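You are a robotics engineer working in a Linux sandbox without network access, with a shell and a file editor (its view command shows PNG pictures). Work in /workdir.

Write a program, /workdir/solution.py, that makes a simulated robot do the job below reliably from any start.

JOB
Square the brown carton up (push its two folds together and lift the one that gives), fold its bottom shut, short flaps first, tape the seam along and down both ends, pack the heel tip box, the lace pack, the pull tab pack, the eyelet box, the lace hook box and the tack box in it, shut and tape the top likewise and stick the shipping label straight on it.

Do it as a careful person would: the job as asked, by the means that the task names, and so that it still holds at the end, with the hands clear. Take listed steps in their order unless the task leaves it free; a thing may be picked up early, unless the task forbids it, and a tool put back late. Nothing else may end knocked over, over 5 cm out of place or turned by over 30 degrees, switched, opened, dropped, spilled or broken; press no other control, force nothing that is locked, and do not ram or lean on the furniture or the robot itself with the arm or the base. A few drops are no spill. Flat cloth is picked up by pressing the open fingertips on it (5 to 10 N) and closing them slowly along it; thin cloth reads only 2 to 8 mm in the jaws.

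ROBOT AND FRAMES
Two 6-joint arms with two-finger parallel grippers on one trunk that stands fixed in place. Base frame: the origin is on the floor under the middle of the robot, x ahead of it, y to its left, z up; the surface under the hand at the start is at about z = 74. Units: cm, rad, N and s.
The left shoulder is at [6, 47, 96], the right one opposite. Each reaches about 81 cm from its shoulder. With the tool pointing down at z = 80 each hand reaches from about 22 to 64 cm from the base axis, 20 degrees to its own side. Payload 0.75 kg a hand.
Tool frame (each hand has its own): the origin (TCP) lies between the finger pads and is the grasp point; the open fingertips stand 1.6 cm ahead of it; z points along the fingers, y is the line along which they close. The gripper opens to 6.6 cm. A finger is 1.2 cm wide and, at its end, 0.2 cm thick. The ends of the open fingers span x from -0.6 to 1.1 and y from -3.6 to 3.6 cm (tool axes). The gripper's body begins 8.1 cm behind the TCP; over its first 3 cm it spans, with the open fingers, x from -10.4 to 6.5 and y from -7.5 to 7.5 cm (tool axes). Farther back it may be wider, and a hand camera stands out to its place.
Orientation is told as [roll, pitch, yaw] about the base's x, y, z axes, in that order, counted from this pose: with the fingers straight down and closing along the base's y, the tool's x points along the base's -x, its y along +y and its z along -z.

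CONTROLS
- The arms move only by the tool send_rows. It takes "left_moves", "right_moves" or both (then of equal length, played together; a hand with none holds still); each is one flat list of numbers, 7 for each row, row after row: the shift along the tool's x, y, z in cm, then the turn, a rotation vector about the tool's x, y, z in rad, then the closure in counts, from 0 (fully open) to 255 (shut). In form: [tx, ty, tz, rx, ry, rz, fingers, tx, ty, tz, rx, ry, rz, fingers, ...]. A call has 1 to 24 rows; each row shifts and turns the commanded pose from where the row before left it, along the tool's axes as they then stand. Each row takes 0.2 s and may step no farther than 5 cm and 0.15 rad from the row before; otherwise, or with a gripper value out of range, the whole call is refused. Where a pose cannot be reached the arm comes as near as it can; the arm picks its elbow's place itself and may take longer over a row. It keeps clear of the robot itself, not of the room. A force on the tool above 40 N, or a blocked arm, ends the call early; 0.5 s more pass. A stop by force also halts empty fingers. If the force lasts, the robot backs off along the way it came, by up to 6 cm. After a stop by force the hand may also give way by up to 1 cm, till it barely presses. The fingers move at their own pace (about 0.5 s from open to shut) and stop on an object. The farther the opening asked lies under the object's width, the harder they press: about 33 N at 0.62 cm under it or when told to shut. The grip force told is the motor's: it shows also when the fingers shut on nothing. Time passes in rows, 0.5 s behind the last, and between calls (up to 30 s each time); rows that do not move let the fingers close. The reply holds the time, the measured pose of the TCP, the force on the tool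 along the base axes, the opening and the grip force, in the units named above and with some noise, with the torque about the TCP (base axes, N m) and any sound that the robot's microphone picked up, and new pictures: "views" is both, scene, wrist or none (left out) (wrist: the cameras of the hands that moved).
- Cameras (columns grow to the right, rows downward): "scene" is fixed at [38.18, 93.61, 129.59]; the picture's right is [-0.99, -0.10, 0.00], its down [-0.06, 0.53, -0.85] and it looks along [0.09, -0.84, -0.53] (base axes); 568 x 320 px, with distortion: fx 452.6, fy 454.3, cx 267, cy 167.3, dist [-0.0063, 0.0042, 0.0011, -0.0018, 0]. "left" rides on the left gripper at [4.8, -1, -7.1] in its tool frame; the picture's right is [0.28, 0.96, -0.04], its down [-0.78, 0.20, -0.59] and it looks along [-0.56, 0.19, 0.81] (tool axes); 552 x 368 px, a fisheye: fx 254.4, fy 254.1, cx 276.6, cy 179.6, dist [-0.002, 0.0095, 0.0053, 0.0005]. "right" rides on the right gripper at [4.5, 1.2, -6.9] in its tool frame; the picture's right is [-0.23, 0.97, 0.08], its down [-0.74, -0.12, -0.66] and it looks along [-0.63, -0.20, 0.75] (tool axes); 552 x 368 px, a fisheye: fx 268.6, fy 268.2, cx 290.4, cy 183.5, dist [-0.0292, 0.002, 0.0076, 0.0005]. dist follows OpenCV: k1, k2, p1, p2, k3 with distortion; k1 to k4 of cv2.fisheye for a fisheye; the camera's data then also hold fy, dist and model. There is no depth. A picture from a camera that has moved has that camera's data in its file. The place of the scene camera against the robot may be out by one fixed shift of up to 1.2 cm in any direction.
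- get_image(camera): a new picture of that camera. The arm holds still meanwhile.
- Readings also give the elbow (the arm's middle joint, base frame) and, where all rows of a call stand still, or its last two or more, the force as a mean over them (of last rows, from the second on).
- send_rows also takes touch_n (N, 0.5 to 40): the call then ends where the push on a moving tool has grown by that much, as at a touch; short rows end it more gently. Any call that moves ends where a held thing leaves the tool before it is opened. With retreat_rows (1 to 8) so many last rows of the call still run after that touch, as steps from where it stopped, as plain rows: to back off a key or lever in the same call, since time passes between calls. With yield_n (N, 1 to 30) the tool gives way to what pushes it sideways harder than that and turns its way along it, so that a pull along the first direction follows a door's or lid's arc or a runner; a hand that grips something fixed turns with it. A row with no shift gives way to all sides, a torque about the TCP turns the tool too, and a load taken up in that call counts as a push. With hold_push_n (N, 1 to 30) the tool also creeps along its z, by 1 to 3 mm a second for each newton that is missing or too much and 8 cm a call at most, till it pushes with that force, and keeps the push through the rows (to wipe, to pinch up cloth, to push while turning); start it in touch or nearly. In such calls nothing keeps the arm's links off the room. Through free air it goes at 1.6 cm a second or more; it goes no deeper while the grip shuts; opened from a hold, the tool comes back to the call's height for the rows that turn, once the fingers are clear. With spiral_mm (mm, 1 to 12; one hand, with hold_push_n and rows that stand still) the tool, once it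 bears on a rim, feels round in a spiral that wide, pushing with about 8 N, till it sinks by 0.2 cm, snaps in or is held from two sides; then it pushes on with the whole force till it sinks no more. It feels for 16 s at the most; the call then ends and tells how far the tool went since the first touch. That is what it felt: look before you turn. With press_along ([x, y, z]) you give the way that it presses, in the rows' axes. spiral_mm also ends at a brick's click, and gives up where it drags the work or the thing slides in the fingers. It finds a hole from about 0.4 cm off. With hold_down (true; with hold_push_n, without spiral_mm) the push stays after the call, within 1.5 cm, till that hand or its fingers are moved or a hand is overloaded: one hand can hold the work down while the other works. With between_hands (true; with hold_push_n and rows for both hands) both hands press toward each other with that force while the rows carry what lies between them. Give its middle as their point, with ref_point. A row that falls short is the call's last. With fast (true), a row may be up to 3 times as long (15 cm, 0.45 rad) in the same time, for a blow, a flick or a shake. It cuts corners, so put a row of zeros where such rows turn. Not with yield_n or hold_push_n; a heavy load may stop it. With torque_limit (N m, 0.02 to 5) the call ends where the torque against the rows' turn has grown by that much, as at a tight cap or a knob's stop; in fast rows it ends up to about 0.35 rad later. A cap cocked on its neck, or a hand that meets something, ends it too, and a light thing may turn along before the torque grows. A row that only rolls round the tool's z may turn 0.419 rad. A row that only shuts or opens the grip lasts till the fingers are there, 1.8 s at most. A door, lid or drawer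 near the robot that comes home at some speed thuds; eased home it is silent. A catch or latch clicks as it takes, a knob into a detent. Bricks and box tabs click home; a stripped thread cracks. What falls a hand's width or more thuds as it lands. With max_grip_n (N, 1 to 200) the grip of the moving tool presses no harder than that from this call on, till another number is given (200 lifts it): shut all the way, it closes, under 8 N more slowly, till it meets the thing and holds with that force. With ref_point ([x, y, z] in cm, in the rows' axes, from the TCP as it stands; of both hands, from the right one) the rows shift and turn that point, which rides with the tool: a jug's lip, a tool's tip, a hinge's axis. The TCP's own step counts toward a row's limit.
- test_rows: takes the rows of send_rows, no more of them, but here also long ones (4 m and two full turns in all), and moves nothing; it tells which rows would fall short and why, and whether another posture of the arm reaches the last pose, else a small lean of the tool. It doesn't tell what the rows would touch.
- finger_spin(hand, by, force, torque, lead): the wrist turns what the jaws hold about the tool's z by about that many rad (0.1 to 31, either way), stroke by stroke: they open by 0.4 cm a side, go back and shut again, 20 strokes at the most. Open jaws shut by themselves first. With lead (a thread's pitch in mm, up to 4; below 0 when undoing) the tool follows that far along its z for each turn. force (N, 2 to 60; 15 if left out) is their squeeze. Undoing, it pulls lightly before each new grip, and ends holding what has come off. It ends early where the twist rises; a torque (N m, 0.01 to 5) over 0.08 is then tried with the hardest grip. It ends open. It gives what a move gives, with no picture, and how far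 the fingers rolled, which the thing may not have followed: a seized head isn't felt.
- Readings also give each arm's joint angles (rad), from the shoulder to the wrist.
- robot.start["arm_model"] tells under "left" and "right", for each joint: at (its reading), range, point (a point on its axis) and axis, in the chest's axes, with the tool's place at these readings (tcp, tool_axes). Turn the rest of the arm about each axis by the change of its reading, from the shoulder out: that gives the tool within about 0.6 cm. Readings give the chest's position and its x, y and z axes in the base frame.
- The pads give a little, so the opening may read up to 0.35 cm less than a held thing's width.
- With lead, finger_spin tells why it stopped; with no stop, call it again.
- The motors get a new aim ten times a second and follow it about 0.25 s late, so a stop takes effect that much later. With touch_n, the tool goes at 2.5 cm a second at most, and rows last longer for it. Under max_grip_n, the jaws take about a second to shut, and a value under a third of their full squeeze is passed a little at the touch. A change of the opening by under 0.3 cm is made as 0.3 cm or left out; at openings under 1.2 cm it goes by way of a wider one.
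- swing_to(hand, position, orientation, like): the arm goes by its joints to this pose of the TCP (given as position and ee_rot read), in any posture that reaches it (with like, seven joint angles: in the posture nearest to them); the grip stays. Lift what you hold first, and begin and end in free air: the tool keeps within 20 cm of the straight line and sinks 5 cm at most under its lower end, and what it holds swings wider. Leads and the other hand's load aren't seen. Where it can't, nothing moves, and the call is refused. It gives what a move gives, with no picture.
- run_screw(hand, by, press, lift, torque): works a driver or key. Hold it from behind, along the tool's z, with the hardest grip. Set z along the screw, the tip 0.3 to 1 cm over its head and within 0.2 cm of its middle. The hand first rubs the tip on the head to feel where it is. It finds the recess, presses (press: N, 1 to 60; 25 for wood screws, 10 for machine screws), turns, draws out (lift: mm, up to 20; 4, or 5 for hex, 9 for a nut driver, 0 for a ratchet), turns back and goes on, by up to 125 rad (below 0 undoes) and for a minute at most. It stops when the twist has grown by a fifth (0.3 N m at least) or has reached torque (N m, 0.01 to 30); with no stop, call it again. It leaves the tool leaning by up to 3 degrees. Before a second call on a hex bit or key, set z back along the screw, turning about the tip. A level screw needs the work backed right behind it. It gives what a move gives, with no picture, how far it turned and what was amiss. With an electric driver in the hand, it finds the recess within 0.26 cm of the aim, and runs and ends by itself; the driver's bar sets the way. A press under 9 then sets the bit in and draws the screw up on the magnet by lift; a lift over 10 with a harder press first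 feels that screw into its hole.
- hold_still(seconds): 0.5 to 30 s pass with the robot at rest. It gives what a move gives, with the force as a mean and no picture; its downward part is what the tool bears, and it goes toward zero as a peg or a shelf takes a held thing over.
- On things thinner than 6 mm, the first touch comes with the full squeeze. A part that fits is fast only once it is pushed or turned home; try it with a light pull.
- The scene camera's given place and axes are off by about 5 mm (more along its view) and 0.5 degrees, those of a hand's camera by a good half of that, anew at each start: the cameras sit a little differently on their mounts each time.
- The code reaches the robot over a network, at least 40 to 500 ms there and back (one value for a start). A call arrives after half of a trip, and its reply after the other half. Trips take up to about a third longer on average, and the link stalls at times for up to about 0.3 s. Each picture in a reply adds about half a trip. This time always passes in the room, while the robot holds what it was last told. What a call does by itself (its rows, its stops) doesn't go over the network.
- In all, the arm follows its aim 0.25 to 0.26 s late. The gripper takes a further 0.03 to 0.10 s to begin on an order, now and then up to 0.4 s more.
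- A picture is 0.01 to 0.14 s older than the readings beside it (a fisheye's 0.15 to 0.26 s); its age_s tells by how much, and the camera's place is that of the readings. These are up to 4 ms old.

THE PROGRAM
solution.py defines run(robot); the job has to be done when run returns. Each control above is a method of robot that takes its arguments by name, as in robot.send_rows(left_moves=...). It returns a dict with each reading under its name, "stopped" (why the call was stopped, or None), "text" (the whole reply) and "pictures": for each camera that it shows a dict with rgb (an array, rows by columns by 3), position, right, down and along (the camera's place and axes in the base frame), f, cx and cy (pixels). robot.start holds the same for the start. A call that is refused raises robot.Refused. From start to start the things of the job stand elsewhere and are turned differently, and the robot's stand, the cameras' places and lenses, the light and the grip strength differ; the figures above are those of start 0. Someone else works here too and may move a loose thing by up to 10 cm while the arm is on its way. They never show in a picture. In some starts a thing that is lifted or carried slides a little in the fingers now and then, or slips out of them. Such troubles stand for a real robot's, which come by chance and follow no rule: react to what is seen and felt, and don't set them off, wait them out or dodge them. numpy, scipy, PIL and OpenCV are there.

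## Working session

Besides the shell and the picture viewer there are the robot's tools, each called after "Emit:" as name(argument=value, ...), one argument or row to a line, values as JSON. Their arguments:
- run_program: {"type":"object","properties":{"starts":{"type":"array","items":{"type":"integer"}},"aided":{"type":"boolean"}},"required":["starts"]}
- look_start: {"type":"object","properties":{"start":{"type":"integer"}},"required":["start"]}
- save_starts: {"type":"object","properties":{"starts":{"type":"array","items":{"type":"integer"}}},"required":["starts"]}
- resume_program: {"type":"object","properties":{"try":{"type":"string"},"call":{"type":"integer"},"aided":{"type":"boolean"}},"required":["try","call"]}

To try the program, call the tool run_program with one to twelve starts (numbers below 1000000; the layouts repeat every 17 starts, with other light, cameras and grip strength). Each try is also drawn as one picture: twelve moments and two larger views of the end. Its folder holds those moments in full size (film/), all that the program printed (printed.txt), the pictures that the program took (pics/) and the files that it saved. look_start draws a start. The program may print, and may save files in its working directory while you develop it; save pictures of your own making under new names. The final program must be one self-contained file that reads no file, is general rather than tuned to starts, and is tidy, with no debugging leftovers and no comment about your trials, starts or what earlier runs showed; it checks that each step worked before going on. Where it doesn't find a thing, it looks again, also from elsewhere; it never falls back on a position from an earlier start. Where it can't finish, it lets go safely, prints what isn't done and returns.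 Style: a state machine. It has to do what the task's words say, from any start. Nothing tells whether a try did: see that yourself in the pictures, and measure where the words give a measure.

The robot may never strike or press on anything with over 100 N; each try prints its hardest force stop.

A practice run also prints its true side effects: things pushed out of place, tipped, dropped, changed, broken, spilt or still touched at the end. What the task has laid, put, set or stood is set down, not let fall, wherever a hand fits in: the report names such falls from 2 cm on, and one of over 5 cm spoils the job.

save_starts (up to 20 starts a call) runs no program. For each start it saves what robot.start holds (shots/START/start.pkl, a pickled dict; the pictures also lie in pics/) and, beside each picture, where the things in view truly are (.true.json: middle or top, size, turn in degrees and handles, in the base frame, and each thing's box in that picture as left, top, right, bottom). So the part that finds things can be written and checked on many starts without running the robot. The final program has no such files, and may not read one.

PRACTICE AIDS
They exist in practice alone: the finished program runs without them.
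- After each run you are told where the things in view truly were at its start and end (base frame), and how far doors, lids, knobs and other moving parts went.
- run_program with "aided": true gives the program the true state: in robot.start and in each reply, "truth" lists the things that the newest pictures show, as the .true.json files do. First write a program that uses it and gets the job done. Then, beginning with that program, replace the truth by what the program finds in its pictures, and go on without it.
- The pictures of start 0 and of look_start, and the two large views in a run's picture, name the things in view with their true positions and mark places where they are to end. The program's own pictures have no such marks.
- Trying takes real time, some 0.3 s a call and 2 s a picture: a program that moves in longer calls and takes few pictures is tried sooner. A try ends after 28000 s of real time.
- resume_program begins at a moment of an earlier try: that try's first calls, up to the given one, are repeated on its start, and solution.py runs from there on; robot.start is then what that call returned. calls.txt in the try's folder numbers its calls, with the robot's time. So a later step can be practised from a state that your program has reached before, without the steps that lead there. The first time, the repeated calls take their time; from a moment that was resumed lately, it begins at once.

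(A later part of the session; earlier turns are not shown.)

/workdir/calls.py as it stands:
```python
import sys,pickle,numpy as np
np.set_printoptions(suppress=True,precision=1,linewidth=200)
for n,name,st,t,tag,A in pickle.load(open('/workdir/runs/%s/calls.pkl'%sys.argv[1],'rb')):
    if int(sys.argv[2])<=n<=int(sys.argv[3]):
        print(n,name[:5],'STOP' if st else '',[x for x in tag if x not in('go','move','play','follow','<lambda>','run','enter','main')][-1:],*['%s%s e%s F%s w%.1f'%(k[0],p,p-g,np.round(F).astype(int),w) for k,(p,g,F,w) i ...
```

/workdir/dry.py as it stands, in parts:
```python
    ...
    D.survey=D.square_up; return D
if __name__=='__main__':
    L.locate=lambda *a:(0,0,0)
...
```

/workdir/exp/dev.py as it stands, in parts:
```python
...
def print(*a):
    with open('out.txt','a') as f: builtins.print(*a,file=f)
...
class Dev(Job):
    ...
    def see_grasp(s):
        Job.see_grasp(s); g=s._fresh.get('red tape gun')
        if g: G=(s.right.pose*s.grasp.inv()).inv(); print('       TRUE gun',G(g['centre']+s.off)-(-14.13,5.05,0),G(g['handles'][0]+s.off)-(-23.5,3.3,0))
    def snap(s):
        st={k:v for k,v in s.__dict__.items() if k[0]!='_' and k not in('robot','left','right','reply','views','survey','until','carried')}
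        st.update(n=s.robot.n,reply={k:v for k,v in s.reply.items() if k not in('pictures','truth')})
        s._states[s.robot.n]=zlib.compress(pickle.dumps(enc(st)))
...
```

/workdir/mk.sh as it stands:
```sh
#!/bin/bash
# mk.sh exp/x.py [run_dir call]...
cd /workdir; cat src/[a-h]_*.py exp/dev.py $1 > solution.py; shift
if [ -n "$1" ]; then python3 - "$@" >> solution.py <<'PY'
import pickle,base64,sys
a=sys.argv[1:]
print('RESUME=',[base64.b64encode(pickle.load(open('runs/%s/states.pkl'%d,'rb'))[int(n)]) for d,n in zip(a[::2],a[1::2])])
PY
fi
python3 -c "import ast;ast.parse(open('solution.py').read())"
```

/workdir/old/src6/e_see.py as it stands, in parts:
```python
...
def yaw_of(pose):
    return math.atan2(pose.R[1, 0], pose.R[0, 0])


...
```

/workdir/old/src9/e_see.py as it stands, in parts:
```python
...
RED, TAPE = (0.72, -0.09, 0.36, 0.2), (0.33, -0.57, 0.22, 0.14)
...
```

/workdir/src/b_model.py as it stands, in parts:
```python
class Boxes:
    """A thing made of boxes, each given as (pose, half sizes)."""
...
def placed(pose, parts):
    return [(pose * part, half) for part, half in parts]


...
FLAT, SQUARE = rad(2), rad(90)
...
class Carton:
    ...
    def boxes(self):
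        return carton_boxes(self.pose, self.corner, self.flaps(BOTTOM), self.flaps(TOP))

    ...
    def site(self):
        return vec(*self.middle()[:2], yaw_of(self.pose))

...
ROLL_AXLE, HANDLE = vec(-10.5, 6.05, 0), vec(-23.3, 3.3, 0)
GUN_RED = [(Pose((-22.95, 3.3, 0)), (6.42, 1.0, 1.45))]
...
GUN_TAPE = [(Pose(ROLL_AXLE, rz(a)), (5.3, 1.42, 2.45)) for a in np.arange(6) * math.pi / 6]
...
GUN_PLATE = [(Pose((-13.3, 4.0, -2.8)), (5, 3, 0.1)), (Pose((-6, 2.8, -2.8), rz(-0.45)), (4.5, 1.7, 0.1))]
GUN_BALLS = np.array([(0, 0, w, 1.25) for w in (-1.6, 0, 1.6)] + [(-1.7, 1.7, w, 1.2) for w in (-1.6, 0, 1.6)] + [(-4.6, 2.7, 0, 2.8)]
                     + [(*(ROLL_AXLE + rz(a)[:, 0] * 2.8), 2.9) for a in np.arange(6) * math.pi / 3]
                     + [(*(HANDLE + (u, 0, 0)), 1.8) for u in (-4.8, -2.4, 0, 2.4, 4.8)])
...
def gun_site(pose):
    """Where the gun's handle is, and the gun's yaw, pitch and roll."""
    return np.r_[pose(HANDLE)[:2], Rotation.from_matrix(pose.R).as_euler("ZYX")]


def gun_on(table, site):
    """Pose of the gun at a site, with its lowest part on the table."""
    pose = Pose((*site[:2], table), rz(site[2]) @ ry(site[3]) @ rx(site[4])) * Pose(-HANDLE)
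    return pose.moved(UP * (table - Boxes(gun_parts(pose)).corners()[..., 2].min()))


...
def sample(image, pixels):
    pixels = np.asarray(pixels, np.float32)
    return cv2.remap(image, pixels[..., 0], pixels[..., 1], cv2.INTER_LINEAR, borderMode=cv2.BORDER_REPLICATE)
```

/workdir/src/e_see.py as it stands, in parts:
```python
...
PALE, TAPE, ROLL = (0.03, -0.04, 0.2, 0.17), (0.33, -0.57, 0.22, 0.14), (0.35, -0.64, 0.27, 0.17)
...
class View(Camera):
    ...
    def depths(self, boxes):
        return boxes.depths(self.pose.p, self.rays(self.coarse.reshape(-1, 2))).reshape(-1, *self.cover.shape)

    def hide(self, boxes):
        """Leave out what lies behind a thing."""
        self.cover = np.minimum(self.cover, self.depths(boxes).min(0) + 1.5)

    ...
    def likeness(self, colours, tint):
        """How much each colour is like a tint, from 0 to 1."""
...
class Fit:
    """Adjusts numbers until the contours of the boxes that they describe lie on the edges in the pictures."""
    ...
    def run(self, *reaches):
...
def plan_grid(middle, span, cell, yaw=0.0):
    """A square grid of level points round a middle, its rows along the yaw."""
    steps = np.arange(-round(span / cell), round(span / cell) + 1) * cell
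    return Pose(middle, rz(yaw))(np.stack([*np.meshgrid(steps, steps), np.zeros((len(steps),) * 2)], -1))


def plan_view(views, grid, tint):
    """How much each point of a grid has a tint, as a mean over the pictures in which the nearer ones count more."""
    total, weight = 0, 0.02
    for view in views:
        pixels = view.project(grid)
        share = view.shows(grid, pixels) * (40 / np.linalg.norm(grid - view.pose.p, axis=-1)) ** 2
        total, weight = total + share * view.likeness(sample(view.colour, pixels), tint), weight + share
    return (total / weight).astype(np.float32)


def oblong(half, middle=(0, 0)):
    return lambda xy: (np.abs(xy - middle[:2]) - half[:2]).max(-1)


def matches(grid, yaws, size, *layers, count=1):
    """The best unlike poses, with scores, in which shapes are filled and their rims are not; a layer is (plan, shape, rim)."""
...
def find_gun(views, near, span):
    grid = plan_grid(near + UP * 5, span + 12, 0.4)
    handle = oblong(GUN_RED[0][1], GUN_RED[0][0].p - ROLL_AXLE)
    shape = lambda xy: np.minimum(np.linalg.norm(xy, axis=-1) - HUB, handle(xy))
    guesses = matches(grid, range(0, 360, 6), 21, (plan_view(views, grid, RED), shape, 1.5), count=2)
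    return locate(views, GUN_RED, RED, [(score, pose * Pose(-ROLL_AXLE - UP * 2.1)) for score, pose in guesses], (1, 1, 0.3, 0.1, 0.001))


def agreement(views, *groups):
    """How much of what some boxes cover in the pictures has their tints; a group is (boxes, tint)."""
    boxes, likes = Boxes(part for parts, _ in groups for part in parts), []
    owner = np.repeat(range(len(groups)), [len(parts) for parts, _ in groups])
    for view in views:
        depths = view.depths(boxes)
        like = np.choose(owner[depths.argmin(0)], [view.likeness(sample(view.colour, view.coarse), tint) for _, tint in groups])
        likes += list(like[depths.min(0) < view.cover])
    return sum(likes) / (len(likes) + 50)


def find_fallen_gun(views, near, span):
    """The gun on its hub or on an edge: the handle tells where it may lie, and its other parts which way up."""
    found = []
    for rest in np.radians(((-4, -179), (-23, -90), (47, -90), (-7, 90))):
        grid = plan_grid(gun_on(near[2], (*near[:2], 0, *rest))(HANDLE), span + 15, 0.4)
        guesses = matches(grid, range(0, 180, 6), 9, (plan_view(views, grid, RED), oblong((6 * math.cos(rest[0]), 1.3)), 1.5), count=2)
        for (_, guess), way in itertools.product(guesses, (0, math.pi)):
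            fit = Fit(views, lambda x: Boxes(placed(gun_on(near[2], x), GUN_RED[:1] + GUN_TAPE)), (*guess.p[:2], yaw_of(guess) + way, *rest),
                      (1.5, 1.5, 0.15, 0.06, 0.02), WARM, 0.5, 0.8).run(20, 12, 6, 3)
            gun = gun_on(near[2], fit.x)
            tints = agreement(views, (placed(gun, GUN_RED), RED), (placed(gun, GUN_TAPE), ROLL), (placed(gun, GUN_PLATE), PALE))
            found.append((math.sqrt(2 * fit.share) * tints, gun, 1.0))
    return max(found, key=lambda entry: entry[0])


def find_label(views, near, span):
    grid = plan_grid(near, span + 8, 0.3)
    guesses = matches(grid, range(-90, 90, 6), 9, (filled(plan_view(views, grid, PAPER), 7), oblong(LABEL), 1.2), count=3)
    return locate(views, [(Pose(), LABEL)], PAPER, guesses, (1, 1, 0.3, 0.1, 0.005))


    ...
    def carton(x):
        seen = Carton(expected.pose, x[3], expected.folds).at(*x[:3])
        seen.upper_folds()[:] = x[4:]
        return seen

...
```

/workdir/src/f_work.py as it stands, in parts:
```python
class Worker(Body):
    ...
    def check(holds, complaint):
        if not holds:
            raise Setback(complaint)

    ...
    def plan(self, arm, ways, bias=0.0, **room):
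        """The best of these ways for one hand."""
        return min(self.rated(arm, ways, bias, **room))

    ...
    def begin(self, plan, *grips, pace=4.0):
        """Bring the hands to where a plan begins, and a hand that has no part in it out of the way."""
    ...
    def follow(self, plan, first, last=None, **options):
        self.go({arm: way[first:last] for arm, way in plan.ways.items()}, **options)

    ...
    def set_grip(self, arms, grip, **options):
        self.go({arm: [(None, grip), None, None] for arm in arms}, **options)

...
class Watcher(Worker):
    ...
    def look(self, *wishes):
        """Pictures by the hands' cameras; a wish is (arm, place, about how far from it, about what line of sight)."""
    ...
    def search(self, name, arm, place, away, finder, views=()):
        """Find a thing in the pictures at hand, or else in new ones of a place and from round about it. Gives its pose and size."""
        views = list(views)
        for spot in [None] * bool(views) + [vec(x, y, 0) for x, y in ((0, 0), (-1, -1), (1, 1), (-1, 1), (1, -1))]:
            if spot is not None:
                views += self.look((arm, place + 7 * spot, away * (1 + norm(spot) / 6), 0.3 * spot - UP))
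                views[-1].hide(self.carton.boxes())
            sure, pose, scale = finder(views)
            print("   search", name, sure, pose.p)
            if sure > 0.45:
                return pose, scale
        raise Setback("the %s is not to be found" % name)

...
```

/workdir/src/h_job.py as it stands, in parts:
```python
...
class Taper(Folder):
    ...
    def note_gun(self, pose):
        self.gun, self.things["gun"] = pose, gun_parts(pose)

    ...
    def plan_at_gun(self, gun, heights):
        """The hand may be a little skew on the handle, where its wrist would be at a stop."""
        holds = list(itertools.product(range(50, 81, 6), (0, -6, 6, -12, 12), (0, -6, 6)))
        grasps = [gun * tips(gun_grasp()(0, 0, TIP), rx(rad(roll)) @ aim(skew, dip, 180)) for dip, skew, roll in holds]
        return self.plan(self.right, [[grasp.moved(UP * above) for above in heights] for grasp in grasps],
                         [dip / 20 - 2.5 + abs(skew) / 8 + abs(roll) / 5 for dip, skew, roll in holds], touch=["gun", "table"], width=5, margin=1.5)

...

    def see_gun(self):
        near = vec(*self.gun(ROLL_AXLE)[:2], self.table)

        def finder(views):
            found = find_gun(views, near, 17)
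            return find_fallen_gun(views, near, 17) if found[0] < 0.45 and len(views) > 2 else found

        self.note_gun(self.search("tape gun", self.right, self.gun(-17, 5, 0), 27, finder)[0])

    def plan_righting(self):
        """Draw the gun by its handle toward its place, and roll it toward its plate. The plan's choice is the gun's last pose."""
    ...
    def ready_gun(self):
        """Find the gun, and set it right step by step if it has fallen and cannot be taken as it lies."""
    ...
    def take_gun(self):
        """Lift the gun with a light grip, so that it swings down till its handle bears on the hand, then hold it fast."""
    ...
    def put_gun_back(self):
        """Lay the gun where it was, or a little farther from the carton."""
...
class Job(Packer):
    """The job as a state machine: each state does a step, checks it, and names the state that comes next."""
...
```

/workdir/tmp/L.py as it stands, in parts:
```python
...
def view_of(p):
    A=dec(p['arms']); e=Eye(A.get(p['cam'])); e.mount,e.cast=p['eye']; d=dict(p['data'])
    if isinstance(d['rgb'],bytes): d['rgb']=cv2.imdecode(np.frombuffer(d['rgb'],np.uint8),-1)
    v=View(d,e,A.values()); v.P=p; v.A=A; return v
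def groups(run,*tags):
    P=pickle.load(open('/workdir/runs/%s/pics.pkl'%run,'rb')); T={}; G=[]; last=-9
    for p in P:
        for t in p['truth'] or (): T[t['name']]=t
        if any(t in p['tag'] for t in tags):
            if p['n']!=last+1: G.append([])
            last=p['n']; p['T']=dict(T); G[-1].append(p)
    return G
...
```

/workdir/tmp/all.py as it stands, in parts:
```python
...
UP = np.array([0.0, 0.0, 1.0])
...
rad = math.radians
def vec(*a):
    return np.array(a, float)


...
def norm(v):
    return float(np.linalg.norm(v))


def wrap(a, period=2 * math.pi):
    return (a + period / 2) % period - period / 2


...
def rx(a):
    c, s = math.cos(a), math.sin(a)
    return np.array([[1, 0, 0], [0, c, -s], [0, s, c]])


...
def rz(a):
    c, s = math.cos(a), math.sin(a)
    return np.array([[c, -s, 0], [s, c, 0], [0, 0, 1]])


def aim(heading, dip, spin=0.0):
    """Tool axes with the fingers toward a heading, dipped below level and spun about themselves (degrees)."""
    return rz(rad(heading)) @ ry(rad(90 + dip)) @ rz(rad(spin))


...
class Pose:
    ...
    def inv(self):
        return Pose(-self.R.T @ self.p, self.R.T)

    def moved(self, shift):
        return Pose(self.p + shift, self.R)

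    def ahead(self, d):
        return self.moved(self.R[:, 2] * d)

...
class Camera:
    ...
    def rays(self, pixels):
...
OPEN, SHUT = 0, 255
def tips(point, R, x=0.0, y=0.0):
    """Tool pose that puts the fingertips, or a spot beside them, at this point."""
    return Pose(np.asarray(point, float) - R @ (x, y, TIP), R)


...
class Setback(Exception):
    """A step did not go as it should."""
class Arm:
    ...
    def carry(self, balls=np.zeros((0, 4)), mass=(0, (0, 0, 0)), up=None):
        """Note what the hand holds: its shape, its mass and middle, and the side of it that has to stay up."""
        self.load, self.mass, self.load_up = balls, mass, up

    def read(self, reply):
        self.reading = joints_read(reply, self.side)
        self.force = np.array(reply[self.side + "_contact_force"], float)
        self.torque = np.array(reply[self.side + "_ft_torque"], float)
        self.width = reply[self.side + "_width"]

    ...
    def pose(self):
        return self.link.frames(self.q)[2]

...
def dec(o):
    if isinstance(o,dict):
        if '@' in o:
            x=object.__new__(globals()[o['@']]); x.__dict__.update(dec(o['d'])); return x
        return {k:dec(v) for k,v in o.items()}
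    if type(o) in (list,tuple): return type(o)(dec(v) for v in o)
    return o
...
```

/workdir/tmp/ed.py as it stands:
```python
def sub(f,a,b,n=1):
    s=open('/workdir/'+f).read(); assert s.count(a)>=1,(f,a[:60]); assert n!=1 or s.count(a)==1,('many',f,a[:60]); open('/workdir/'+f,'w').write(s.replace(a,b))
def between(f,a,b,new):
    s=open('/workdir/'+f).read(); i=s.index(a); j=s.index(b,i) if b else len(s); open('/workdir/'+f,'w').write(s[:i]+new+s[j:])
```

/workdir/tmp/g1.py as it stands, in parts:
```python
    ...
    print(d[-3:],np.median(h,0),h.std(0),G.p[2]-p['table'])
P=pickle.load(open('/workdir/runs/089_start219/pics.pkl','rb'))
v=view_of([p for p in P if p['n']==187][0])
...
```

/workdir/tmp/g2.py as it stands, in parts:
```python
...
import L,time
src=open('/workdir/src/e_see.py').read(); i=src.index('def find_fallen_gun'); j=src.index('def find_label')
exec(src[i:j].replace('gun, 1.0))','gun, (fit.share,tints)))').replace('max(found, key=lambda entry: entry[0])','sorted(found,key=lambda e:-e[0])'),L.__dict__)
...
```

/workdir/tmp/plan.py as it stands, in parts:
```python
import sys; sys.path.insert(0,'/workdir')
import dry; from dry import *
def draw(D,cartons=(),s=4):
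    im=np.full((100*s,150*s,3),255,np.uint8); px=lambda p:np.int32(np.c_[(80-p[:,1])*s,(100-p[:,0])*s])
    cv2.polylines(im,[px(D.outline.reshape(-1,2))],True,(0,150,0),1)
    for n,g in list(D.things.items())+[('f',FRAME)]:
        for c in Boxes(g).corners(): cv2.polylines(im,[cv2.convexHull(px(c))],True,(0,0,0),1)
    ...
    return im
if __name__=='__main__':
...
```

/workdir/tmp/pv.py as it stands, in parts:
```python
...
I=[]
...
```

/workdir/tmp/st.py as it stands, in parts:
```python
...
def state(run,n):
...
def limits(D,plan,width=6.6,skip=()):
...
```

Emit:
resume_program(
  try="083_start12",
  call=171,
  aided=true,
)

```text
start 12: the program crashed; ended at 414 s after 6 calls; force stops 0; side effects: none; picture: runs/094_start12/film.png
truly, at the start (base frame, cm): brown carton middle [47.1, 0.9, 74.8], turned -94.0 degrees; heel tip box middle [43.1, 27.5, 76.9], turned -12.0 degrees; brown carton inside top [42.6, 1.2, 83.5], turned -94.0 degrees; lace pack middle [34.2, 27.8, 76.4], turned 69.0 degrees; pull tab pack middle [42.8, 36.8, 76.2], turned -8.0 degrees; eyelet box middle [50.9, 26.2, 76.7], turned -104.0 degrees; lace hook box middle [32.5, 39.4, 76.7], turned 96.0 degrees; tack box middle [51.8, 37.4, 76.6], turned -81.0 degrees; shipping label middle [68.3, -42.4, 82.1], turned -87.0 degrees; brown carton back bottom flap middle [36.7, -15.5, 75.8], turned to 0.0 degrees (shut 90.0, open 0.0); brown carton front bottom flap middle [37.7, 1.5, 74.8], turned to 0.0 degrees (shut 90.0, open 0.0); brown carton left bottom flap middle [38.3, 5.0, 75.5], turned to 0.0 degrees (shut 90.0, open 0.0); brown carton right bottom flap middle [36.8, -19.0, 75.1], turned to -0.0 degrees (shut 90.0, open 0.0); brown carton back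 wall middle [46.0, -16.1, 75.8], turned to 178.0 degrees (shut 90.0, open 0.0); spares board middle [42.8, 33.2, 74.9], turned 93.0 degrees; brown carton left wall middle [47.3, 4.4, 75.5], turned to 2.0 degrees (shut 90.0, open 0.0)
truly, at the end (base frame, cm): brown carton middle [32.2, -13.8, 88.3], turned -34.0 degrees; heel tip box middle [43.1, 27.5, 76.9], turned -12.0 degrees; lace pack middle [34.2, 27.8, 76.4], turned 69.0 degrees; pull tab pack middle [42.8, 36.8, 76.2], turned -8.0 degrees; eyelet box middle [50.9, 26.2, 76.7], turned -104.0 degrees; lace hook box middle [32.5, 39.4, 76.7], turned 96.0 degrees; tack box middle [51.8, 37.4, 76.6], turned -81.0 degrees; shipping label middle [68.3, -42.4, 82.1], turned -87.0 degrees; brown carton back bottom flap middle [40.4, -2.5, 95.9], turned to 52.9 degrees (shut 90.0, open 0.0); brown carton left bottom flap middle [30.7, -2.4, 93.0], turned to 88.7 degrees (shut 90.0, open 0.0); brown carton front bottom flap middle [34.1, -10.9, 95.9], turned to 52.9 degrees (shut 90.0, open 0.0); brown carton left wall middle [27.2, 0.1, 88.3], turned to 88.3 degrees (shut 90.0, open 0.0); brown carton back wall middle [42.4, 0.3, 88.3], turned to 91.7 degrees (shut 90.0, open 0.0); brown carton right bottom flap middle [43.9, -11.0, 93.0], turned to 88.7 degrees (shut 90.0, open 0.0); brown carton right wall middle [47.4, -13.6, 88.3], turned to 88.3 degrees (shut 90.0, open 0.0); label feeder middle [70.9, -42.3, 78.4], turned -87.0 degrees
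truly, parts that move: brown carton back bottom flap turns from 90 (shut) to 0 (open) degrees: 0 at the start, 0 to 90.3 on the way, 52.9 at the end; brown carton front bottom flap turns from 90 (shut) to 0 (open) degrees: 0 at the start, -0.4 to 90.3 on the way, 52.9 at the end; brown carton left bottom flap turns from 90 (shut) to 0 (open) degrees: 0 at the start, -2 to 145.1 on the way, 88.7 at the end; brown carton right bottom flap turns from 90 (shut) to 0 (open) degrees: -0 at the start, -0.5 to 144.2 on the way, 88.7 at the end; brown carton back wall turns from 90 (shut) to 0 (open) degrees: 178 at the start, 47 to 178 on the way, 91.7 at the end; brown carton left wall turns from 90 (shut) to 0 (open) degrees: 2 at the start, 2 to 96.1 on the way, 88.3 at the end; brown carton right wall turns from 90 (shut) to 0 (open) degrees: 2 at the start, 2 to 133 on the way, 88.3 at the end; brown carton right top flap turns from 90 (shut) to 0 (open) degrees: -0 at the start, -0 to 1.4 on the way, 1.4 at the end
Traceback (most recent call last):
  File "solution.py", line 2482, in run
    print('END #%d t%.0f real%.0f'%(d.robot.n,d.reply.get('t',0),time.time()-d._t)); d.save()
                                                                                     ~~~~~~^^
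  File "solution.py", line 2456, in save
    s.snap()
    ~~~~~~^^
  File "solution.py", line 2427, in snap
    s._states[s.robot.n]=zlib.compress(pickle.dumps(enc(st)))
                                       ~~~~~~~~~~~~^^^^^^^^^
AttributeError: Can't get local object 'main.<locals>.see'
```

```bash
cd /workdir && for d in $(ls -t runs | head -2); do echo $d; sed -E 's/([0-9]\.[0-9]{2})[0-9]+/\1/g; s/ +/ /g' runs/$d/out.txt | cut -c1-200; done
```

```text
094_start12
home [ 40.23 -50.89 40.93 0. 0. ]
 search tape gun 0.27 [ 63.03 -22.4 77.45]
 search tape gun 0.25 [ 63.01 -22.39 77.45]
 search tape gun 0.69 [ 52.32 -34.43 78.24]
 gun [ 74.06 -25.49 -165.73 -2.81 -179.94] None
 #177 begin ready_gun cost 78.9 choice [ 24.15 -34.03 86.3 ['r']
FAIL Setback('the hands have no room to work') [('main', 2500), ('ready_gun', 1799), ('begin', 2406), ('begin', 1220)]
END #177 t414 real10
093_start219
home [ 40.25 -34.26 24.99 0. 0. ]
 search tape gun 0.24 [ 37.23 -50.65 77.9 ]
 search tape gun 0.13 [ 18.99 -42.67 77.94]
 search tape gun 0.48 [ 44.2 -28.91 90.31]
 gun [ 28.29 -41.46 38.16 -22.5 -90.73] ('TRUE', 38.0, 90, array([0.08, 0.17, 0.81]), array([-0.16, 0.03, 1.74]))
 #191 begin ready_gun cost 1.7 choice [ 57.71 -29.71 84.3 ['r']
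 search tape gun 0.89 [ 59.15 -35.16 77.74]
 gun [ 36.39 -41.12 22.74 0. 0. ] ('TRUE', 23.0, 0, array([-0.04, -0.06, -0.18]), array([-0.11, 0. , -0.18]))
 #199 begin take_gun cost 2.3 choice 60 ['r']
 confirm tape gun 0.79 [-0.06 0.05 -0.01] -0.00
 #205 begin see_grasp cost 0.1 choice 10 ['r']
 grasp [ 37.41 -17.08 -1.28 -0.04 0.01 0. ] 0.88
 TRUE gun [-0.01 -0.09 0.19] [ 0.07 -0.07 0.24]
 #210 begin put_gun_back cost 2.3 choice 6 ['r']
END #214 t512 real76
```

```bash
cd /workdir && python3 - <<'E'
import re
s=open('exp/dev.py').read()
s=s.replace("    def snap(s):","""    def see_gun(s):
        Job.see_gun(s); g=s._fresh.get('red tape gun')
        if s.gun_has_fallen: print('   gun',(gun_site(s.gun)*(1,1,57.3,57.3,57.3)).round(),*(('TRUE',g['yaw'],g.get('tilt'),(s.gun(-14.13,5.05,0)-g['centre']-s.off).round(1),(s.gun(-23.5,3.3,0)-g['handles'][0]-s.off).round(1)) if g else ()))
    def snap(s):""")
open('exp/dev.py','w').write(s)
E
cat > exp/rg.py <<'E'
def main(d):
    d.gun_has_fallen=True
    print('home',gun_site(d.gun_home)*(1,1,57.3,57.3,57.3))
    d.ready_gun(); d.take_gun(); d.see_grasp(); d.put_gun_back()
E
cat > tmp/g3.py <<'E'
from st import *
D=state('083_start12',171); arm=D.right
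D.note_gun(gun_on(D.table,vec(74.06,-25.49,*np.radians((-165.73,-2.81,-179.94)))))
print(D.things['leaflet'])
now=gun_site(D.gun)
for dip,spin in itertools.product(range(50,160,16),(0,180)):
    g=Pose(D.gun(-21,HANDLE[1],0),rz(now[2]))*tips(-1.4*UP,aim(0,dip,spin))
    p=D.plan(arm,[[g.moved(6*UP),g]],touch=['gun','table'],width=6.6,margin=1.0)
    print(dip,spin,round(p.cost,1),end=' '); limits(D,p,skip=('table',))
E
python3 tmp/g3.py
```

```text
[([87.53 -9.35 86.78] z[0.49 0.08 0.87] x[ 0.85  0.14 -0.5 ], array([ 3.1, 21.2, 15.5]))]
50 0 inf right frame:-1 -0.6 | gun:-16 -1.0
50 180 inf right frame:-1 -0.6 | gun:-14 -2.1
66 0 inf right frame:-1 -0.6 | gun:-38 -1.8
66 180 inf right frame:-1 -0.6 | gun:-39 -1.6
82 0 inf right frame:-1 -0.7 | gun:-42 -2.8
82 180 inf right frame:-1 -0.7 | gun:-43 -2.9
98 0 inf right frame:-1 -0.7 | gun:-40 -1.7
98 180 inf right frame:-1 -0.7 | gun:-41 -1.9
114 0 inf right frame:-1 -0.7 | frame:-1 -0.7
114 180 inf right frame:-1 -0.7 | frame:-1 -0.7
130 0 141.1 right frame:-1 0.3 | gun:-14 -3.3
130 180 74.1 right frame:-1 0.3 | gun:-16 -1.9
146 0 inf right gun:-14 -1.7 | gun:-14 -3.9
146 180 inf right frame:-1 0.7 | gun:-16 -3.1
```

```bash
cd /workdir && cat > tmp/e1.py <<'E'
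from ed import *
H='src/h_job.py'
between(H,'    def plan_righting(self):','    def take_gun(self):','''    def plan_righting(self):
        """Draw the gun toward its place: by its handle, rolling it toward its plate, or else with open fingers pressed on its roll.

        The plan's choice is the closure and the gun's last pose.
        """
        arm, now, plans = self.right, gun_site(self.gun), []
        now[4] = wrap(now[4] + SQUARE / 2) - SQUARE / 2
        change = gun_site(self.gun_home) - now
        change[2], change[4] = wrap(change[2]), np.clip(0.6 * change[4], -rad(85), rad(85))
        handle, roll = (Pose(self.gun(point), rz(now[2])) for point in ((-21, HANDLE[1], 0), ROLL_AXLE))
        holds = [(handle * tips(-1.4 * UP, aim(0, dip, spin)), SHUT) for dip in range(50, 131, 16) for spin in (0, 180)]
        holds += [(roll * tips(1.2 * UP, aim(heading, 78)), OPEN) for heading in range(0, 360, 30) if abs(self.gun.R[2, 2]) > 0.9]
        shares = list(itertools.product((1, 0.6, 0.25), (1, 0.7, 0.4, 0.2, 0)))
        left_over = vec(*((1 - draw) * norm(change[:2]) / 12 + (1 - swing) * abs(change[2]) for draw, swing in shares))
        for hand, grip in holds:
            grasp = self.gun.inv() * hand
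            arm.carry(np.c_[grasp.inv()(GUN_BALLS[:, :3]), GUN_BALLS[:, 3] - 1])
            guns = [[gun_on(self.table, now + s * change * (draw, draw, swing, 1, s * grip / SHUT)) for s in np.linspace(0, 1, 6)] for draw, swing in shares]
            ways = [[hand.moved(6 * UP), *(gun * grasp for gun in way), (way[-1] * grasp).ahead(-6)] for way in guns]
            plans.append(self.plan(arm, ways, left_over + 4 * (grip == OPEN), touch=["gun", "table"], width=6.6, margin=1.0))
            plans[-1].choice = grip, guns[plans[-1].choice][-1]
        arm.carry()
        return min(plans)

    def ready_gun(self):
        """Find the gun, and set it right step by step if it has fallen and cannot be taken as it lies."""
        arm = self.right
        for _ in range(6):
            self.see_gun()
            if self.gun.R[2, 2] > 0.9 and self.plan_at_gun(self.gun, (7, 0, 14)).cost < 12:
                return
            plan = self.plan_righting()
            grip, gun = plan.choice
            self.begin(plan, OPEN)
            self.follow(plan, 1, 2, pace=1.0)
            self.set_grip([arm], grip)
            self.check(arm.width > 1.2, "the hand has missed the tape gun")
            self.note_gun(gun)
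            self.follow(plan, 2, -1, pace=1.0)
            self.set_grip([arm], OPEN)
            self.follow(plan, -1)
        raise Setback("the tape gun cannot be set right")

''')
E
python3 tmp/e1.py; cat > tmp/g3.py <<'E'
from st import *
D=state('083_start12',171); arm=D.right
D.note_gun(gun_on(D.table,vec(74.06,-25.49,*np.radians((-165.73,-2.81,-179.94)))))
for _ in range(5):
    t=time.time(); p=D.plan_righting(); print(round(p.cost,1),p.choice[0],gun_site(p.choice[1])*(1,1,57.3,57.3,57.3),time.time()-t); limits(D,p,skip=('table','frame'))
    s=gun_site(p.choice[1]); s[4]=round(s[4]/SQUARE)*SQUARE; s[3]=-.4*(abs(s[4])==SQUARE)
    D.note_gun(gun_on(D.table,s))
E
python3 tmp/g3.py
```

```text
6.3 0 [  40.23  -50.89  132.94   -0.   -179.95] 0.20679640769958496
right gun:-48 4.1 | gun:-47 -1.8 | gun:-50 -1.9 | gun:-44 2.3 | gun:-43 7.2 | gun:-39 9.6 | gun:-35 13.2 | gun:-45 15.7
4.1 0 [  40.23  -50.89   40.93    0.   -180.01] 0.23145484924316406
right gun:-48 4.2 | gun:-47 -1.8 | gun:-47 -1.8 | gun:-41 0.8 | gun:-37 4.1 | gun:-16 6.4 | gun:-38 6.6 | gun:-46 9.2
0.9 255 [ 40.23 -50.89  40.93   0.   -95.01] 0.24266767501831055
right gun:-47 3.5 | gun:-46 1.9 | gun:-46 1.8 | gun:-48 1.6 | gun:-48 0.9 | gun:-48 -0.5 | gun:-46 -1.2 | gun:-48 3.0
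0.1 255 [ 40.23 -50.89  40.93   0.   -36.  ] 0.10906171798706055
right gun:-48 3.5 | gun:-46 1.2 | gun:-45 1.2 | gun:-46 1.2 | gun:-48 0.9 | gun:-48 0.3 | gun:-48 -0.8 | gun:-50 4.4
0.1 255 [ 40.23 -50.89  40.93   0.     0.  ] 0.28939318656921387
right gun:-50 3.7 | gun:-46 1.9 | gun:-46 1.9 | gun:-46 1.9 | gun:-46 1.9 | gun:-46 1.9 | gun:-46 1.9 | gun:-50 3.6
```

```bash
cd /workdir && cat > tmp/e1.py <<'E'
from ed import *
sub('src/b_model.py','''    """Where the gun's handle is, and the gun's yaw, pitch and roll."""
    return np.r_[pose(HANDLE)[:2]''','''    """Where the gun's roll of tape is, and the gun's yaw, pitch and roll."""
    return np.r_[pose(ROLL_AXLE)[:2]''')
sub('src/b_model.py','rx(site[4])) * Pose(-HANDLE)','rx(site[4])) * Pose(-ROLL_AXLE)')
between('src/e_see.py','        grid = plan_grid(gun_on(near[2]','            gun = gun_on(near[2], fit.x)','''        handle = gun_on(0, (0, 0, 0, *rest))(HANDLE)
        grid = plan_grid(near + UP * handle, span + 15, 0.4)
        guesses = matches(grid, range(0, 180, 6), 9, (plan_view(views, grid, RED), oblong((6 * math.cos(rest[0]), 1.3)), 1.5), count=2)
        for guess in (pose * Pose(R=rz(way)) * Pose(-handle) for _, pose in guesses for way in (0, math.pi)):
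            fit = Fit(views, lambda x: Boxes(placed(gun_on(near[2], x), GUN_RED[:1] + GUN_TAPE)), (*guess.p[:2], yaw_of(guess), *rest),
                      (1.5, 1.5, 0.15, 0.06, 0.02), WARM, 0.5, 0.8).run(20, 12, 6, 3)
''')
E
python3 tmp/e1.py; python3 tmp/g3.py | grep -v ^right; cat > tmp/last.sh <<'E'
#!/bin/bash
cd /workdir; for d in $(ls -t runs | head -${1:-1} | sort); do echo $d; sed -E 's/([0-9]\.[0-9]{2})[0-9]+/\1/g; s/ +/ /g' runs/$d/out.txt | grep -vE "${2:-XXXX}" | cut -c1-170; done
E
chmod +x tmp/last.sh; ./mk.sh exp/rg.py 083_start12 171
```

```text
inf 255 [ 48.1  -40.43  40.93   0.   -94.95] 0.18729686737060547
0.1 255 [ 48.1  -40.43  40.93   0.   -36.  ] 0.1143486499786377
0.1 255 [ 48.1  -40.43  40.93   0.     0.  ] 0.30167722702026367
0.1 255 [ 48.1  -40.43  40.93   0.     0.  ] 0.30034661293029785
0.1 255 [ 48.1  -40.43  40.93   0.     0.  ] 0.29996633529663086
```

Emit:
resume_program(
  try="083_start12",
  call=171,
  aided=true,
)

```text
start 12: the program ran to its end; ended at 447 s after 18 calls; force stops 0; side effects: order gun is still touched; order label feed is still touched; picture: runs/095_start12/film.png
truly, at the start (base frame, cm): brown carton middle [47.1, 0.9, 74.8], turned -94.0 degrees; heel tip box middle [43.1, 27.5, 76.9], turned -12.0 degrees; brown carton inside top [42.6, 1.2, 83.5], turned -94.0 degrees; lace pack middle [34.2, 27.8, 76.4], turned 69.0 degrees; pull tab pack middle [42.8, 36.8, 76.2], turned -8.0 degrees; eyelet box middle [50.9, 26.2, 76.7], turned -104.0 degrees; lace hook box middle [32.5, 39.4, 76.7], turned 96.0 degrees; tack box middle [51.8, 37.4, 76.6], turned -81.0 degrees; shipping label middle [68.3, -42.4, 82.1], turned -87.0 degrees; brown carton back bottom flap middle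 [36.7, -15.5, 75.8], turned to 0.0 degrees (shut 90.0, open 0.0); brown carton front bottom flap middle [37.7, 1.5, 74.8], turned to 0.0 degrees (shut 90.0, open 0.0); brown carton left bottom flap middle [38.3, 5.0, 75.5], turned to 0.0 degrees (shut 90.0, open 0.0); brown carton right bottom flap middle [36.8, -19.0, 75.1], turned to -0.0 degrees (shut 90.0, open 0.0); brown carton back wall middle [46.0, -16.1, 75.8], turned to 178.0 degrees (shut 90.0, open 0.0); spares board middle [42.8, 33.2, 74.9], turned 93.0 degrees; brown carton left wall middle [47.3, 4.4, 75.5], turned to 2.0 degrees (shut 90.0, open 0.0)
truly, at the end (base frame, cm): brown carton middle [32.2, -13.8, 88.3], turned -34.0 degrees; heel tip box middle [43.1, 27.5, 76.9], turned -12.0 degrees; brown carton inside top [37.1, -6.6, 92.7], turned -34.0 degrees; lace pack middle [34.2, 27.8, 76.4], turned 69.0 degrees; eyelet box middle [50.9, 26.2, 76.7], turned -104.0 degrees; lace hook box middle [32.5, 39.4, 76.7], turned 96.0 degrees; tack box middle [51.8, 37.4, 76.6], turned -81.0 degrees; shipping label middle [68.3, -42.4, 82.1], turned -87.0 degrees; label feeder middle [70.9, -42.3, 78.4], turned -87.0 degrees; red tape gun middle [57.8, -34.9, 77.4], turned -168.0 degrees; brown carton back bottom flap middle [40.4, -2.5, 95.9], turned to 52.9 degrees (shut 90.0, open 0.0); brown carton left bottom flap middle [30.7, -2.4, 93.0], turned to 88.7 degrees (shut 90.0, open 0.0); brown carton front bottom flap middle [34.1, -10.9, 95.9], turned to 52.9 degrees (shut 90.0, open 0.0); brown carton left wall middle [27.2, 0.1, 88.3], turned to 88.3 degrees (shut 90.0, open 0.0); brown carton back wall middle [42.4, 0.3, 88.3], turned to 91.7 degrees (shut 90.0, open 0.0); brown carton right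 bottom flap middle [43.9, -11.0, 93.0], turned to 88.7 degrees (shut 90.0, open 0.0)
truly, parts that move: brown carton back bottom flap turns from 90 (shut) to 0 (open) degrees: 0 at the start, 0 to 52.9 on the way, 52.9 at the end; brown carton front bottom flap turns from 90 (shut) to 0 (open) degrees: 0 at the start, 0 to 52.9 on the way, 52.9 at the end; brown carton left bottom flap turns from 90 (shut) to 0 (open) degrees: 0 at the start, 0 to 88.7 on the way, 88.7 at the end; brown carton right bottom flap turns from 90 (shut) to 0 (open) degrees: -0 at the start, -0 to 88.7 on the way, 88.7 at the end; brown carton back wall turns from 90 (shut) to 0 (open) degrees: 178 at the start, 91.7 to 178 on the way, 91.7 at the end; brown carton left wall turns from 90 (shut) to 0 (open) degrees: 2 at the start, 2 to 88.3 on the way, 88.3 at the end; brown carton right wall turns from 90 (shut) to 0 (open) degrees: 88.3 at the start, 88.3 to 88.3 on the way, 88.3 at the end; brown carton front top flap turns from 90 (shut) to 0 (open) degrees: 0.1 at the start, 0.1 to 0.1 on the way, 0.1 at the end
```

```bash
cd /workdir && tmp/last.sh
```

```text
095_start12
home [ 48.1 -40.43 40.93 0. 0. ]
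 search tape gun 0.13 [ 62.4 -20.46 77.46]
 search tape gun 0.14 [ 62.4 -20.46 77.46]
 search tape gun 0.69 [ 52.35 -34.34 78.13]
 gun [ 61. -26. -166. -2. -180.]
 #177 begin ready_gun cost 7.7 choice (0, [ 44.56 -43.05 ['r']
 search tape gun 0.58 [ 88.89 -32.68 77.65]
 gun [ 77. -29. 13. 0. 0.] TRUE -167.0 176 [16.3 3.7 0.3] [-1.9 -0.4 1. ]
 #185 begin take_gun cost 10.2 choice 25 ['r']
 confirm tape gun 0.43 [ 0.62 -0.71 0.02] -0.01
FAIL Setback('the hand does not get to the tape gun') [('main', 2504), ('take_gun', 1825), ('check', 1178)]
END #189 t446 real40
```

```bash
cd /workdir && python3 calls.py 095_start12 178 189 r | cut -c1-120; python3 tmp/pv.py 2 0.8 095/12:185-187r
```

```text
178 send_  ['arrives'] r[ 61.  -26.   84.8] e[-0.  -0.1 -0. ] F[-21 -10   0] w6.6
179 send_  ['ready_gun'] r[ 61.6 -25.8  80.6] e[0.5 0.1 1.7] F[-2 -2 18] w6.6
180 send_  ['set_grip'] r[ 61.6 -25.8  80.6] e[0.6 0.2 1.7] F[ 5  1 19] w6.6
181 send_  ['ready_gun'] r[ 54.3 -34.   80.7] e[1.1 0.6 2. ] F[16  7  7] w6.6
182 send_  ['set_grip'] r[ 54.2 -34.   80.7] e[1.  0.6 2. ] F[17  7  6] w6.6
183 send_  ['ready_gun'] r[ 51.8 -34.9  84.5] e[-0.   0.1 -0. ] F[16  5 -5] w6.6
184 send_  ['arrives'] r[ 57.6 -36.1  94.7] e[-0.1 -0.  -0.1] F[ 0  0 -9] w6.6
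186 send_  ['arrives'] r[ 71.2 -37.1 101.6] e[-0.1  0.1 -0. ] F[-21  -5  -3] w5.0
187 send_  ['arrives'] r[ 71.2 -33.3  82.6] e[-0.1 -0.  -0.1] F[-23  -7   3] w5.0
189 send_  ['take_gun'] r[ 71.9 -31.8  78.2] e[0.6 1.5 2.5] F[-20  -4  18] w5.0
```

View /workdir/tmp/m.png

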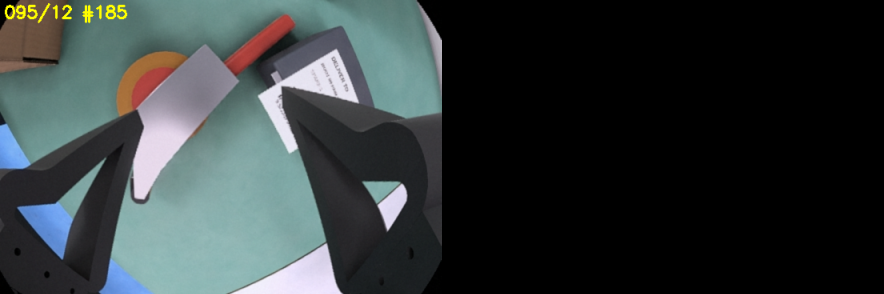

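```bash
cd /workdir && cat > tmp/e1.py <<'E'
from ed import *
H='src/h_job.py'
between('src/e_see.py','def agreement(','        handle = gun_on(0','''def tinted(views, parts, others, tint):
    """How much of what some boxes show in the pictures, beside and behind others, has a tint."""
    likes = []
    for view in views:
        shown = view.depths(Boxes(parts)) < np.minimum(view.depths(Boxes(others)), view.cover)
        likes += list(view.likeness(sample(view.colour, view.coarse), tint)[shown])
    return sum(likes) / (len(likes) + 40)


def find_fallen_gun(views, near, span):
    """The gun on its plate, its hub or an edge: the handle tells where it may lie, and the roll which way up."""
    found = []
    for rest in np.radians(((0, 0), (-4, -179), (-23, -90), (47, -90), (-7, 90))):
''')
between('src/e_see.py','            tints = agreement(','def find_label(','''            red, tape, plate = (placed(gun, parts) for parts in (GUN_RED, GUN_TAPE, GUN_PLATE))
            found.append((math.sqrt(2 * fit.share * tinted(views, red, tape + plate, RED) * tinted(views, tape, red + plate, ROLL)), gun, 1.0))
    best = max(found, key=lambda entry: entry[0])
    return find_gun(views, vec(*best[1](ROLL_AXLE)[:2], near[2]), 10) if best[1].R[2, 2] > 0.9 else best


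''')
sub('src/e_see.py','''        return boxes.depths(self.pose.p, self.rays(self.coarse.reshape(-1, 2))).reshape(-1, *self.cover.shape)''','''        return boxes.depths(self.pose.p, self.rays(self.coarse.reshape(-1, 2))).min(0).reshape(self.cover.shape)''')
sub('src/e_see.py','self.depths(boxes).min(0) + 1.5','self.depths(boxes) + 1.5')
between(H,'    def see_gun(self):','    def plan_righting','''    def see_gun(self):
        near, finder = vec(*self.gun(ROLL_AXLE)[:2], self.table), find_fallen_gun if self.gun_has_fallen else find_gun
        views = [self.look((self.right, self.gun(-14, 5, 0), 30, (0, lean, -1)))[0] for lean in (0.6, -0.6) if self.gun_has_fallen]
        self.note_gun(self.search("tape gun", self.right, self.gun(-17, 5, 0), 27, lambda views: finder(views, near, 17), views)[0])

''')
sub('src/f_work.py','''                views[-1].hide(self.carton.boxes())
''','''            for view in views:
                view.hide(self.carton.boxes())
''')
between(H,'        shares = list(itertools.product((1, 0.6','            ways = [[hand.moved(6','''        strays = np.random.default_rng(0).normal(size=(60, 3)) * np.outer(np.linspace(0, 1, 60), (9, 9, 1.8))
        strays = [np.r_[stray, 0, 0] for stray in strays if cv2.pointPolygonTest(self.outline, tuple(now[:2] + change[:2] + stray[:2]), True) > 4]
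        left_over = np.linalg.norm(np.divide(strays, (10, 10, 1, 1, 1)), axis=1)
        for hand, grip in holds:
            grasp = self.gun.inv() * hand
            arm.carry(np.c_[grasp.inv()(GUN_BALLS[:, :3]), GUN_BALLS[:, 3] - 0.6])
            shares = [vec(min(2 * s, 1), min(2 * s, 1), s * s, s, s * s * grip / SHUT) for s in np.linspace(0, 1, 7)]
            guns = [[gun_on(self.table, now + share * (change + stray)) for share in shares] for stray in strays]
''')
E
python3 tmp/e1.py; sed -i 's/vec(74.06,-25.49,/vec(61,-26,/' tmp/g3.py; python3 tmp/g3.py | grep -v ^right
cat > tmp/g2.py <<'E'
from L import *
import L,time
src=open('/workdir/src/e_see.py').read(); i=src.index('def find_fallen_gun'); j=src.index('    best = max(found')
exec(src[i:j].replace('gun, 1.0))','gun, (fit.share,tinted(views, red, tape + plate, RED),tinted(views, tape, red + plate, ROLL))))')+'    return sorted(found,key=lambda e:-e[0])',L.__dict__)
def test(r,ns,top=2):
    P=[p for p in pickle.load(open('/workdir/runs/%s/pics.pkl'%r,'rb')) if p['n'] in ns]
    V=[view_of(p) for p in P]
    for v in V: v.hide(dec(P[0]['carton']).boxes())
    t=[t for p in P for t in p['truth'] if 'gun' in t['name']][0]
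    F=L.find_fallen_gun(V,vec(*t['centre'][:2],P[0]['table']),17)
    print(r,ns,t['yaw'],t.get('tilt'),'err',F[0][1](-14.13,5.05,0)-t['centre']-P[0]['off'],F[0][1](-23.5,3.3,0)-t['handles'][0]-P[0]['off'])
    for s,g,x in F[:top]: print('    %.2f'%s,np.round(x,2),(gun_site(g)*(1,1,57.3,57.3,57.3)).round())
    return V,F
if __name__=='__main__':
    for r,ns in (('089_start219',(187,189)),('083_start12',(173,177)),('095_start12',(185,)),('089_start219',(167,169))): test(r,ns)
E
python3 tmp/g2.py
```

```text
6.3 0 [  48.29  -32.49   49.5     0.   -179.95] 0.8150665760040283
0.2 255 [ 48.1  -40.43  40.93   0.   -95.01] 0.9744436740875244
0.1 255 [ 48.1  -40.43  40.93   0.   -36.  ] 0.4538383483886719
0.1 255 [ 48.1  -40.43  40.93   0.     0.  ] 1.0828924179077148
0.1 255 [ 48.1  -40.43  40.93   0.     0.  ] 1.1019561290740967
089_start219 (187, 189) 38.0 90 err [-0.04  0.25  0.63] [-0.36  0.15  1.67]
    0.54 [0.51 0.5  0.58] [ 38. -33.  38. -22. -90.]
    0.42 [0.31 0.51 0.55] [ 39. -33.  38.  -8.  90.]
083_start12 (173, 177) -165.0 176 err [-0.01 -0.14  0.18] [-0.01 -0.22  0.42]
    0.44 [0.58 0.39 0.42] [  61.  -26. -166.   -3. -180.]
    0.19 [0.36 0.28 0.19] [ 92. -19.  13.  -4.   1.]
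095_start12 (185,) -167.0 176 err [-0.13 -0.13  0.22] [-0.14 -0.05  0.14]
    0.50 [0.46 0.72 0.37] [  54.  -34. -167.   -5.  179.]
    0.39 [0.33 0.69 0.34] [  53.  -35. -167.    0.  180.]
089_start219 (167, 169) 25.0 0 err [-0.04  0.11 -0.  ] [-0.09  0.06  0.06]
    0.89 [0.77 0.68 0.76] [ 51. -26.  25.   0.  -1.]
    0.27 [0.31 0.47 0.24] [ 48. -27.  25.   2.  -0.]
```

```bash
cd /workdir && sed -i 's/math.sqrt(2 \* fit.share \* tinted/math.sqrt(3.2 * fit.share * tinted/' src/e_see.py && ./mk.sh exp/rg.py 083_start12 171
```

```text
(no output)
```

Emit:
resume_program(
  try="083_start12",
  call=171,
  aided=true,
)

```text
start 12: the program ran to its end; ended at 550 s after 56 calls; force stops 0; side effects: none; picture: runs/096_start12/film.png
truly, at the start (base frame, cm): brown carton middle [47.1, 0.9, 74.8], turned -94.0 degrees; heel tip box middle [43.1, 27.5, 76.9], turned -12.0 degrees; brown carton inside top [42.6, 1.2, 83.5], turned -94.0 degrees; lace pack middle [34.2, 27.8, 76.4], turned 69.0 degrees; pull tab pack middle [42.8, 36.8, 76.2], turned -8.0 degrees; eyelet box middle [50.9, 26.2, 76.7], turned -104.0 degrees; lace hook box middle [32.5, 39.4, 76.7], turned 96.0 degrees; tack box middle [51.8, 37.4, 76.6], turned -81.0 degrees; shipping label middle [68.3, -42.4, 82.1], turned -87.0 degrees; brown carton back bottom flap middle [36.7, -15.5, 75.8], turned to 0.0 degrees (shut 90.0, open 0.0); brown carton front bottom flap middle [37.7, 1.5, 74.8], turned to 0.0 degrees (shut 90.0, open 0.0); brown carton left bottom flap middle [38.3, 5.0, 75.5], turned to 0.0 degrees (shut 90.0, open 0.0); brown carton right bottom flap middle [36.8, -19.0, 75.1], turned to -0.0 degrees (shut 90.0, open 0.0); brown carton back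 wall middle [46.0, -16.1, 75.8], turned to 178.0 degrees (shut 90.0, open 0.0); spares board middle [42.8, 33.2, 74.9], turned 93.0 degrees; brown carton left wall middle [47.3, 4.4, 75.5], turned to 2.0 degrees (shut 90.0, open 0.0)
truly, at the end (base frame, cm): brown carton middle [32.2, -13.8, 88.3], turned -34.0 degrees; heel tip box middle [43.1, 27.5, 76.9], turned -12.0 degrees; lace pack middle [34.2, 27.8, 76.4], turned 69.0 degrees; pull tab pack middle [42.8, 36.8, 76.2], turned -8.0 degrees; eyelet box middle [50.9, 26.2, 76.7], turned -104.0 degrees; lace hook box middle [32.5, 39.4, 76.7], turned 96.0 degrees; tack box middle [51.8, 37.4, 76.6], turned -81.0 degrees; shipping label middle [68.1, -48.6, 82.1], turned -55.0 degrees; red tape gun middle [46.2, -43.5, 77.5], turned 41.0 degrees; brown carton back bottom flap middle [40.4, -2.5, 95.9], turned to 52.9 degrees (shut 90.0, open 0.0); label feeder middle [70.2, -47.1, 78.4], turned -55.0 degrees; brown carton left bottom flap middle [30.7, -2.4, 93.0], turned to 88.7 degrees (shut 90.0, open 0.0); brown carton front bottom flap middle [34.1, -10.9, 95.9], turned to 52.9 degrees (shut 90.0, open 0.0); brown carton back wall middle [42.4, 0.3, 88.3], turned to 91.7 degrees (shut 90.0, open 0.0); brown carton right bottom flap middle [43.9, -11.0, 93.0], turned to 88.7 degrees (shut 90.0, open 0.0); brown carton right wall middle [47.4, -13.6, 88.3], turned to 88.3 degrees (shut 90.0, open 0.0)
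truly, parts that move: brown carton back bottom flap turns from 90 (shut) to 0 (open) degrees: 0 at the start, 0 to 52.9 on the way, 52.9 at the end; brown carton front bottom flap turns from 90 (shut) to 0 (open) degrees: 0 at the start, 0 to 52.9 on the way, 52.9 at the end; brown carton left bottom flap turns from 90 (shut) to 0 (open) degrees: 0 at the start, 0 to 88.7 on the way, 88.7 at the end; brown carton right bottom flap turns from 90 (shut) to 0 (open) degrees: -0 at the start, -0 to 88.7 on the way, 88.7 at the end; brown carton back wall turns from 90 (shut) to 0 (open) degrees: 178 at the start, 91.7 to 178 on the way, 91.7 at the end; brown carton left wall turns from 90 (shut) to 0 (open) degrees: 2 at the start, 2 to 88.3 on the way, 88.3 at the end; brown carton right wall turns from 90 (shut) to 0 (open) degrees: 88.3 at the start, 88.3 to 88.3 on the way, 88.3 at the end; brown carton front top flap turns from 90 (shut) to 0 (open) degrees: 0.1 at the start, 0.1 to 0.1 on the way, 0.1 at the end
```

```bash
cd /workdir && tmp/last.sh
```

```text
096_start12
home [ 48.1 -40.43 40.93 0. 0. ]
 search tape gun 0.54 [ 52.32 -34.77 78.53]
 gun [ 61. -26. -165. -4. 180.] TRUE -165.0 176 [-0.3 -0.3 0.2] [-0.3 -0.2 0.3]
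 #175 begin ready_gun cost 6.0 choice (0, [ 50.51 -20.58 ['r']
 search tape gun 0.49 [ 38.41 -29.94 78.14]
 gun [ 50. -27. 164. -2. -180.] TRUE 164.0 176 [-0.2 -0. 0.2] [-0.1 -0. 0.5]
 #186 begin ready_gun cost 1.4 choice (255, [ 55.91 -43.42 ['r']
 search tape gun 0.75 [ 44.96 -42.8 90.15]
 gun [ 39. -47. 33. -23. -90.] TRUE 30.0 90 [-0.2 -0.1 0.8] [-0. -0.5 1.3]
 #198 begin ready_gun cost 2.5 choice (255, [ 50.71 -40.45 ['r']
 search tape gun 0.84 [ 55.99 -43.74 77.44]
 gun [ 45. -49. 58. 0. 0.] TRUE 58.0 0 [-0.2 0. -0. ] [-0.2 -0. -0. ]
 #208 begin take_gun cost 0.8 choice 30 ['r']
 confirm tape gun 0.75 [-0.15 -0.06 -0.02] -0.00
 #216 begin see_grasp cost 0.1 choice 11 ['r']
 grasp [ 35.95 -17.19 -1.03 -0.18 -0.03 0. ] 0.82
 TRUE gun [-0.14 0.14 0.04] [-0.1 -0.06 0.08]
 #223 begin put_gun_back cost 0.1 choice 0 ['r']
END #227 t550 real189
```

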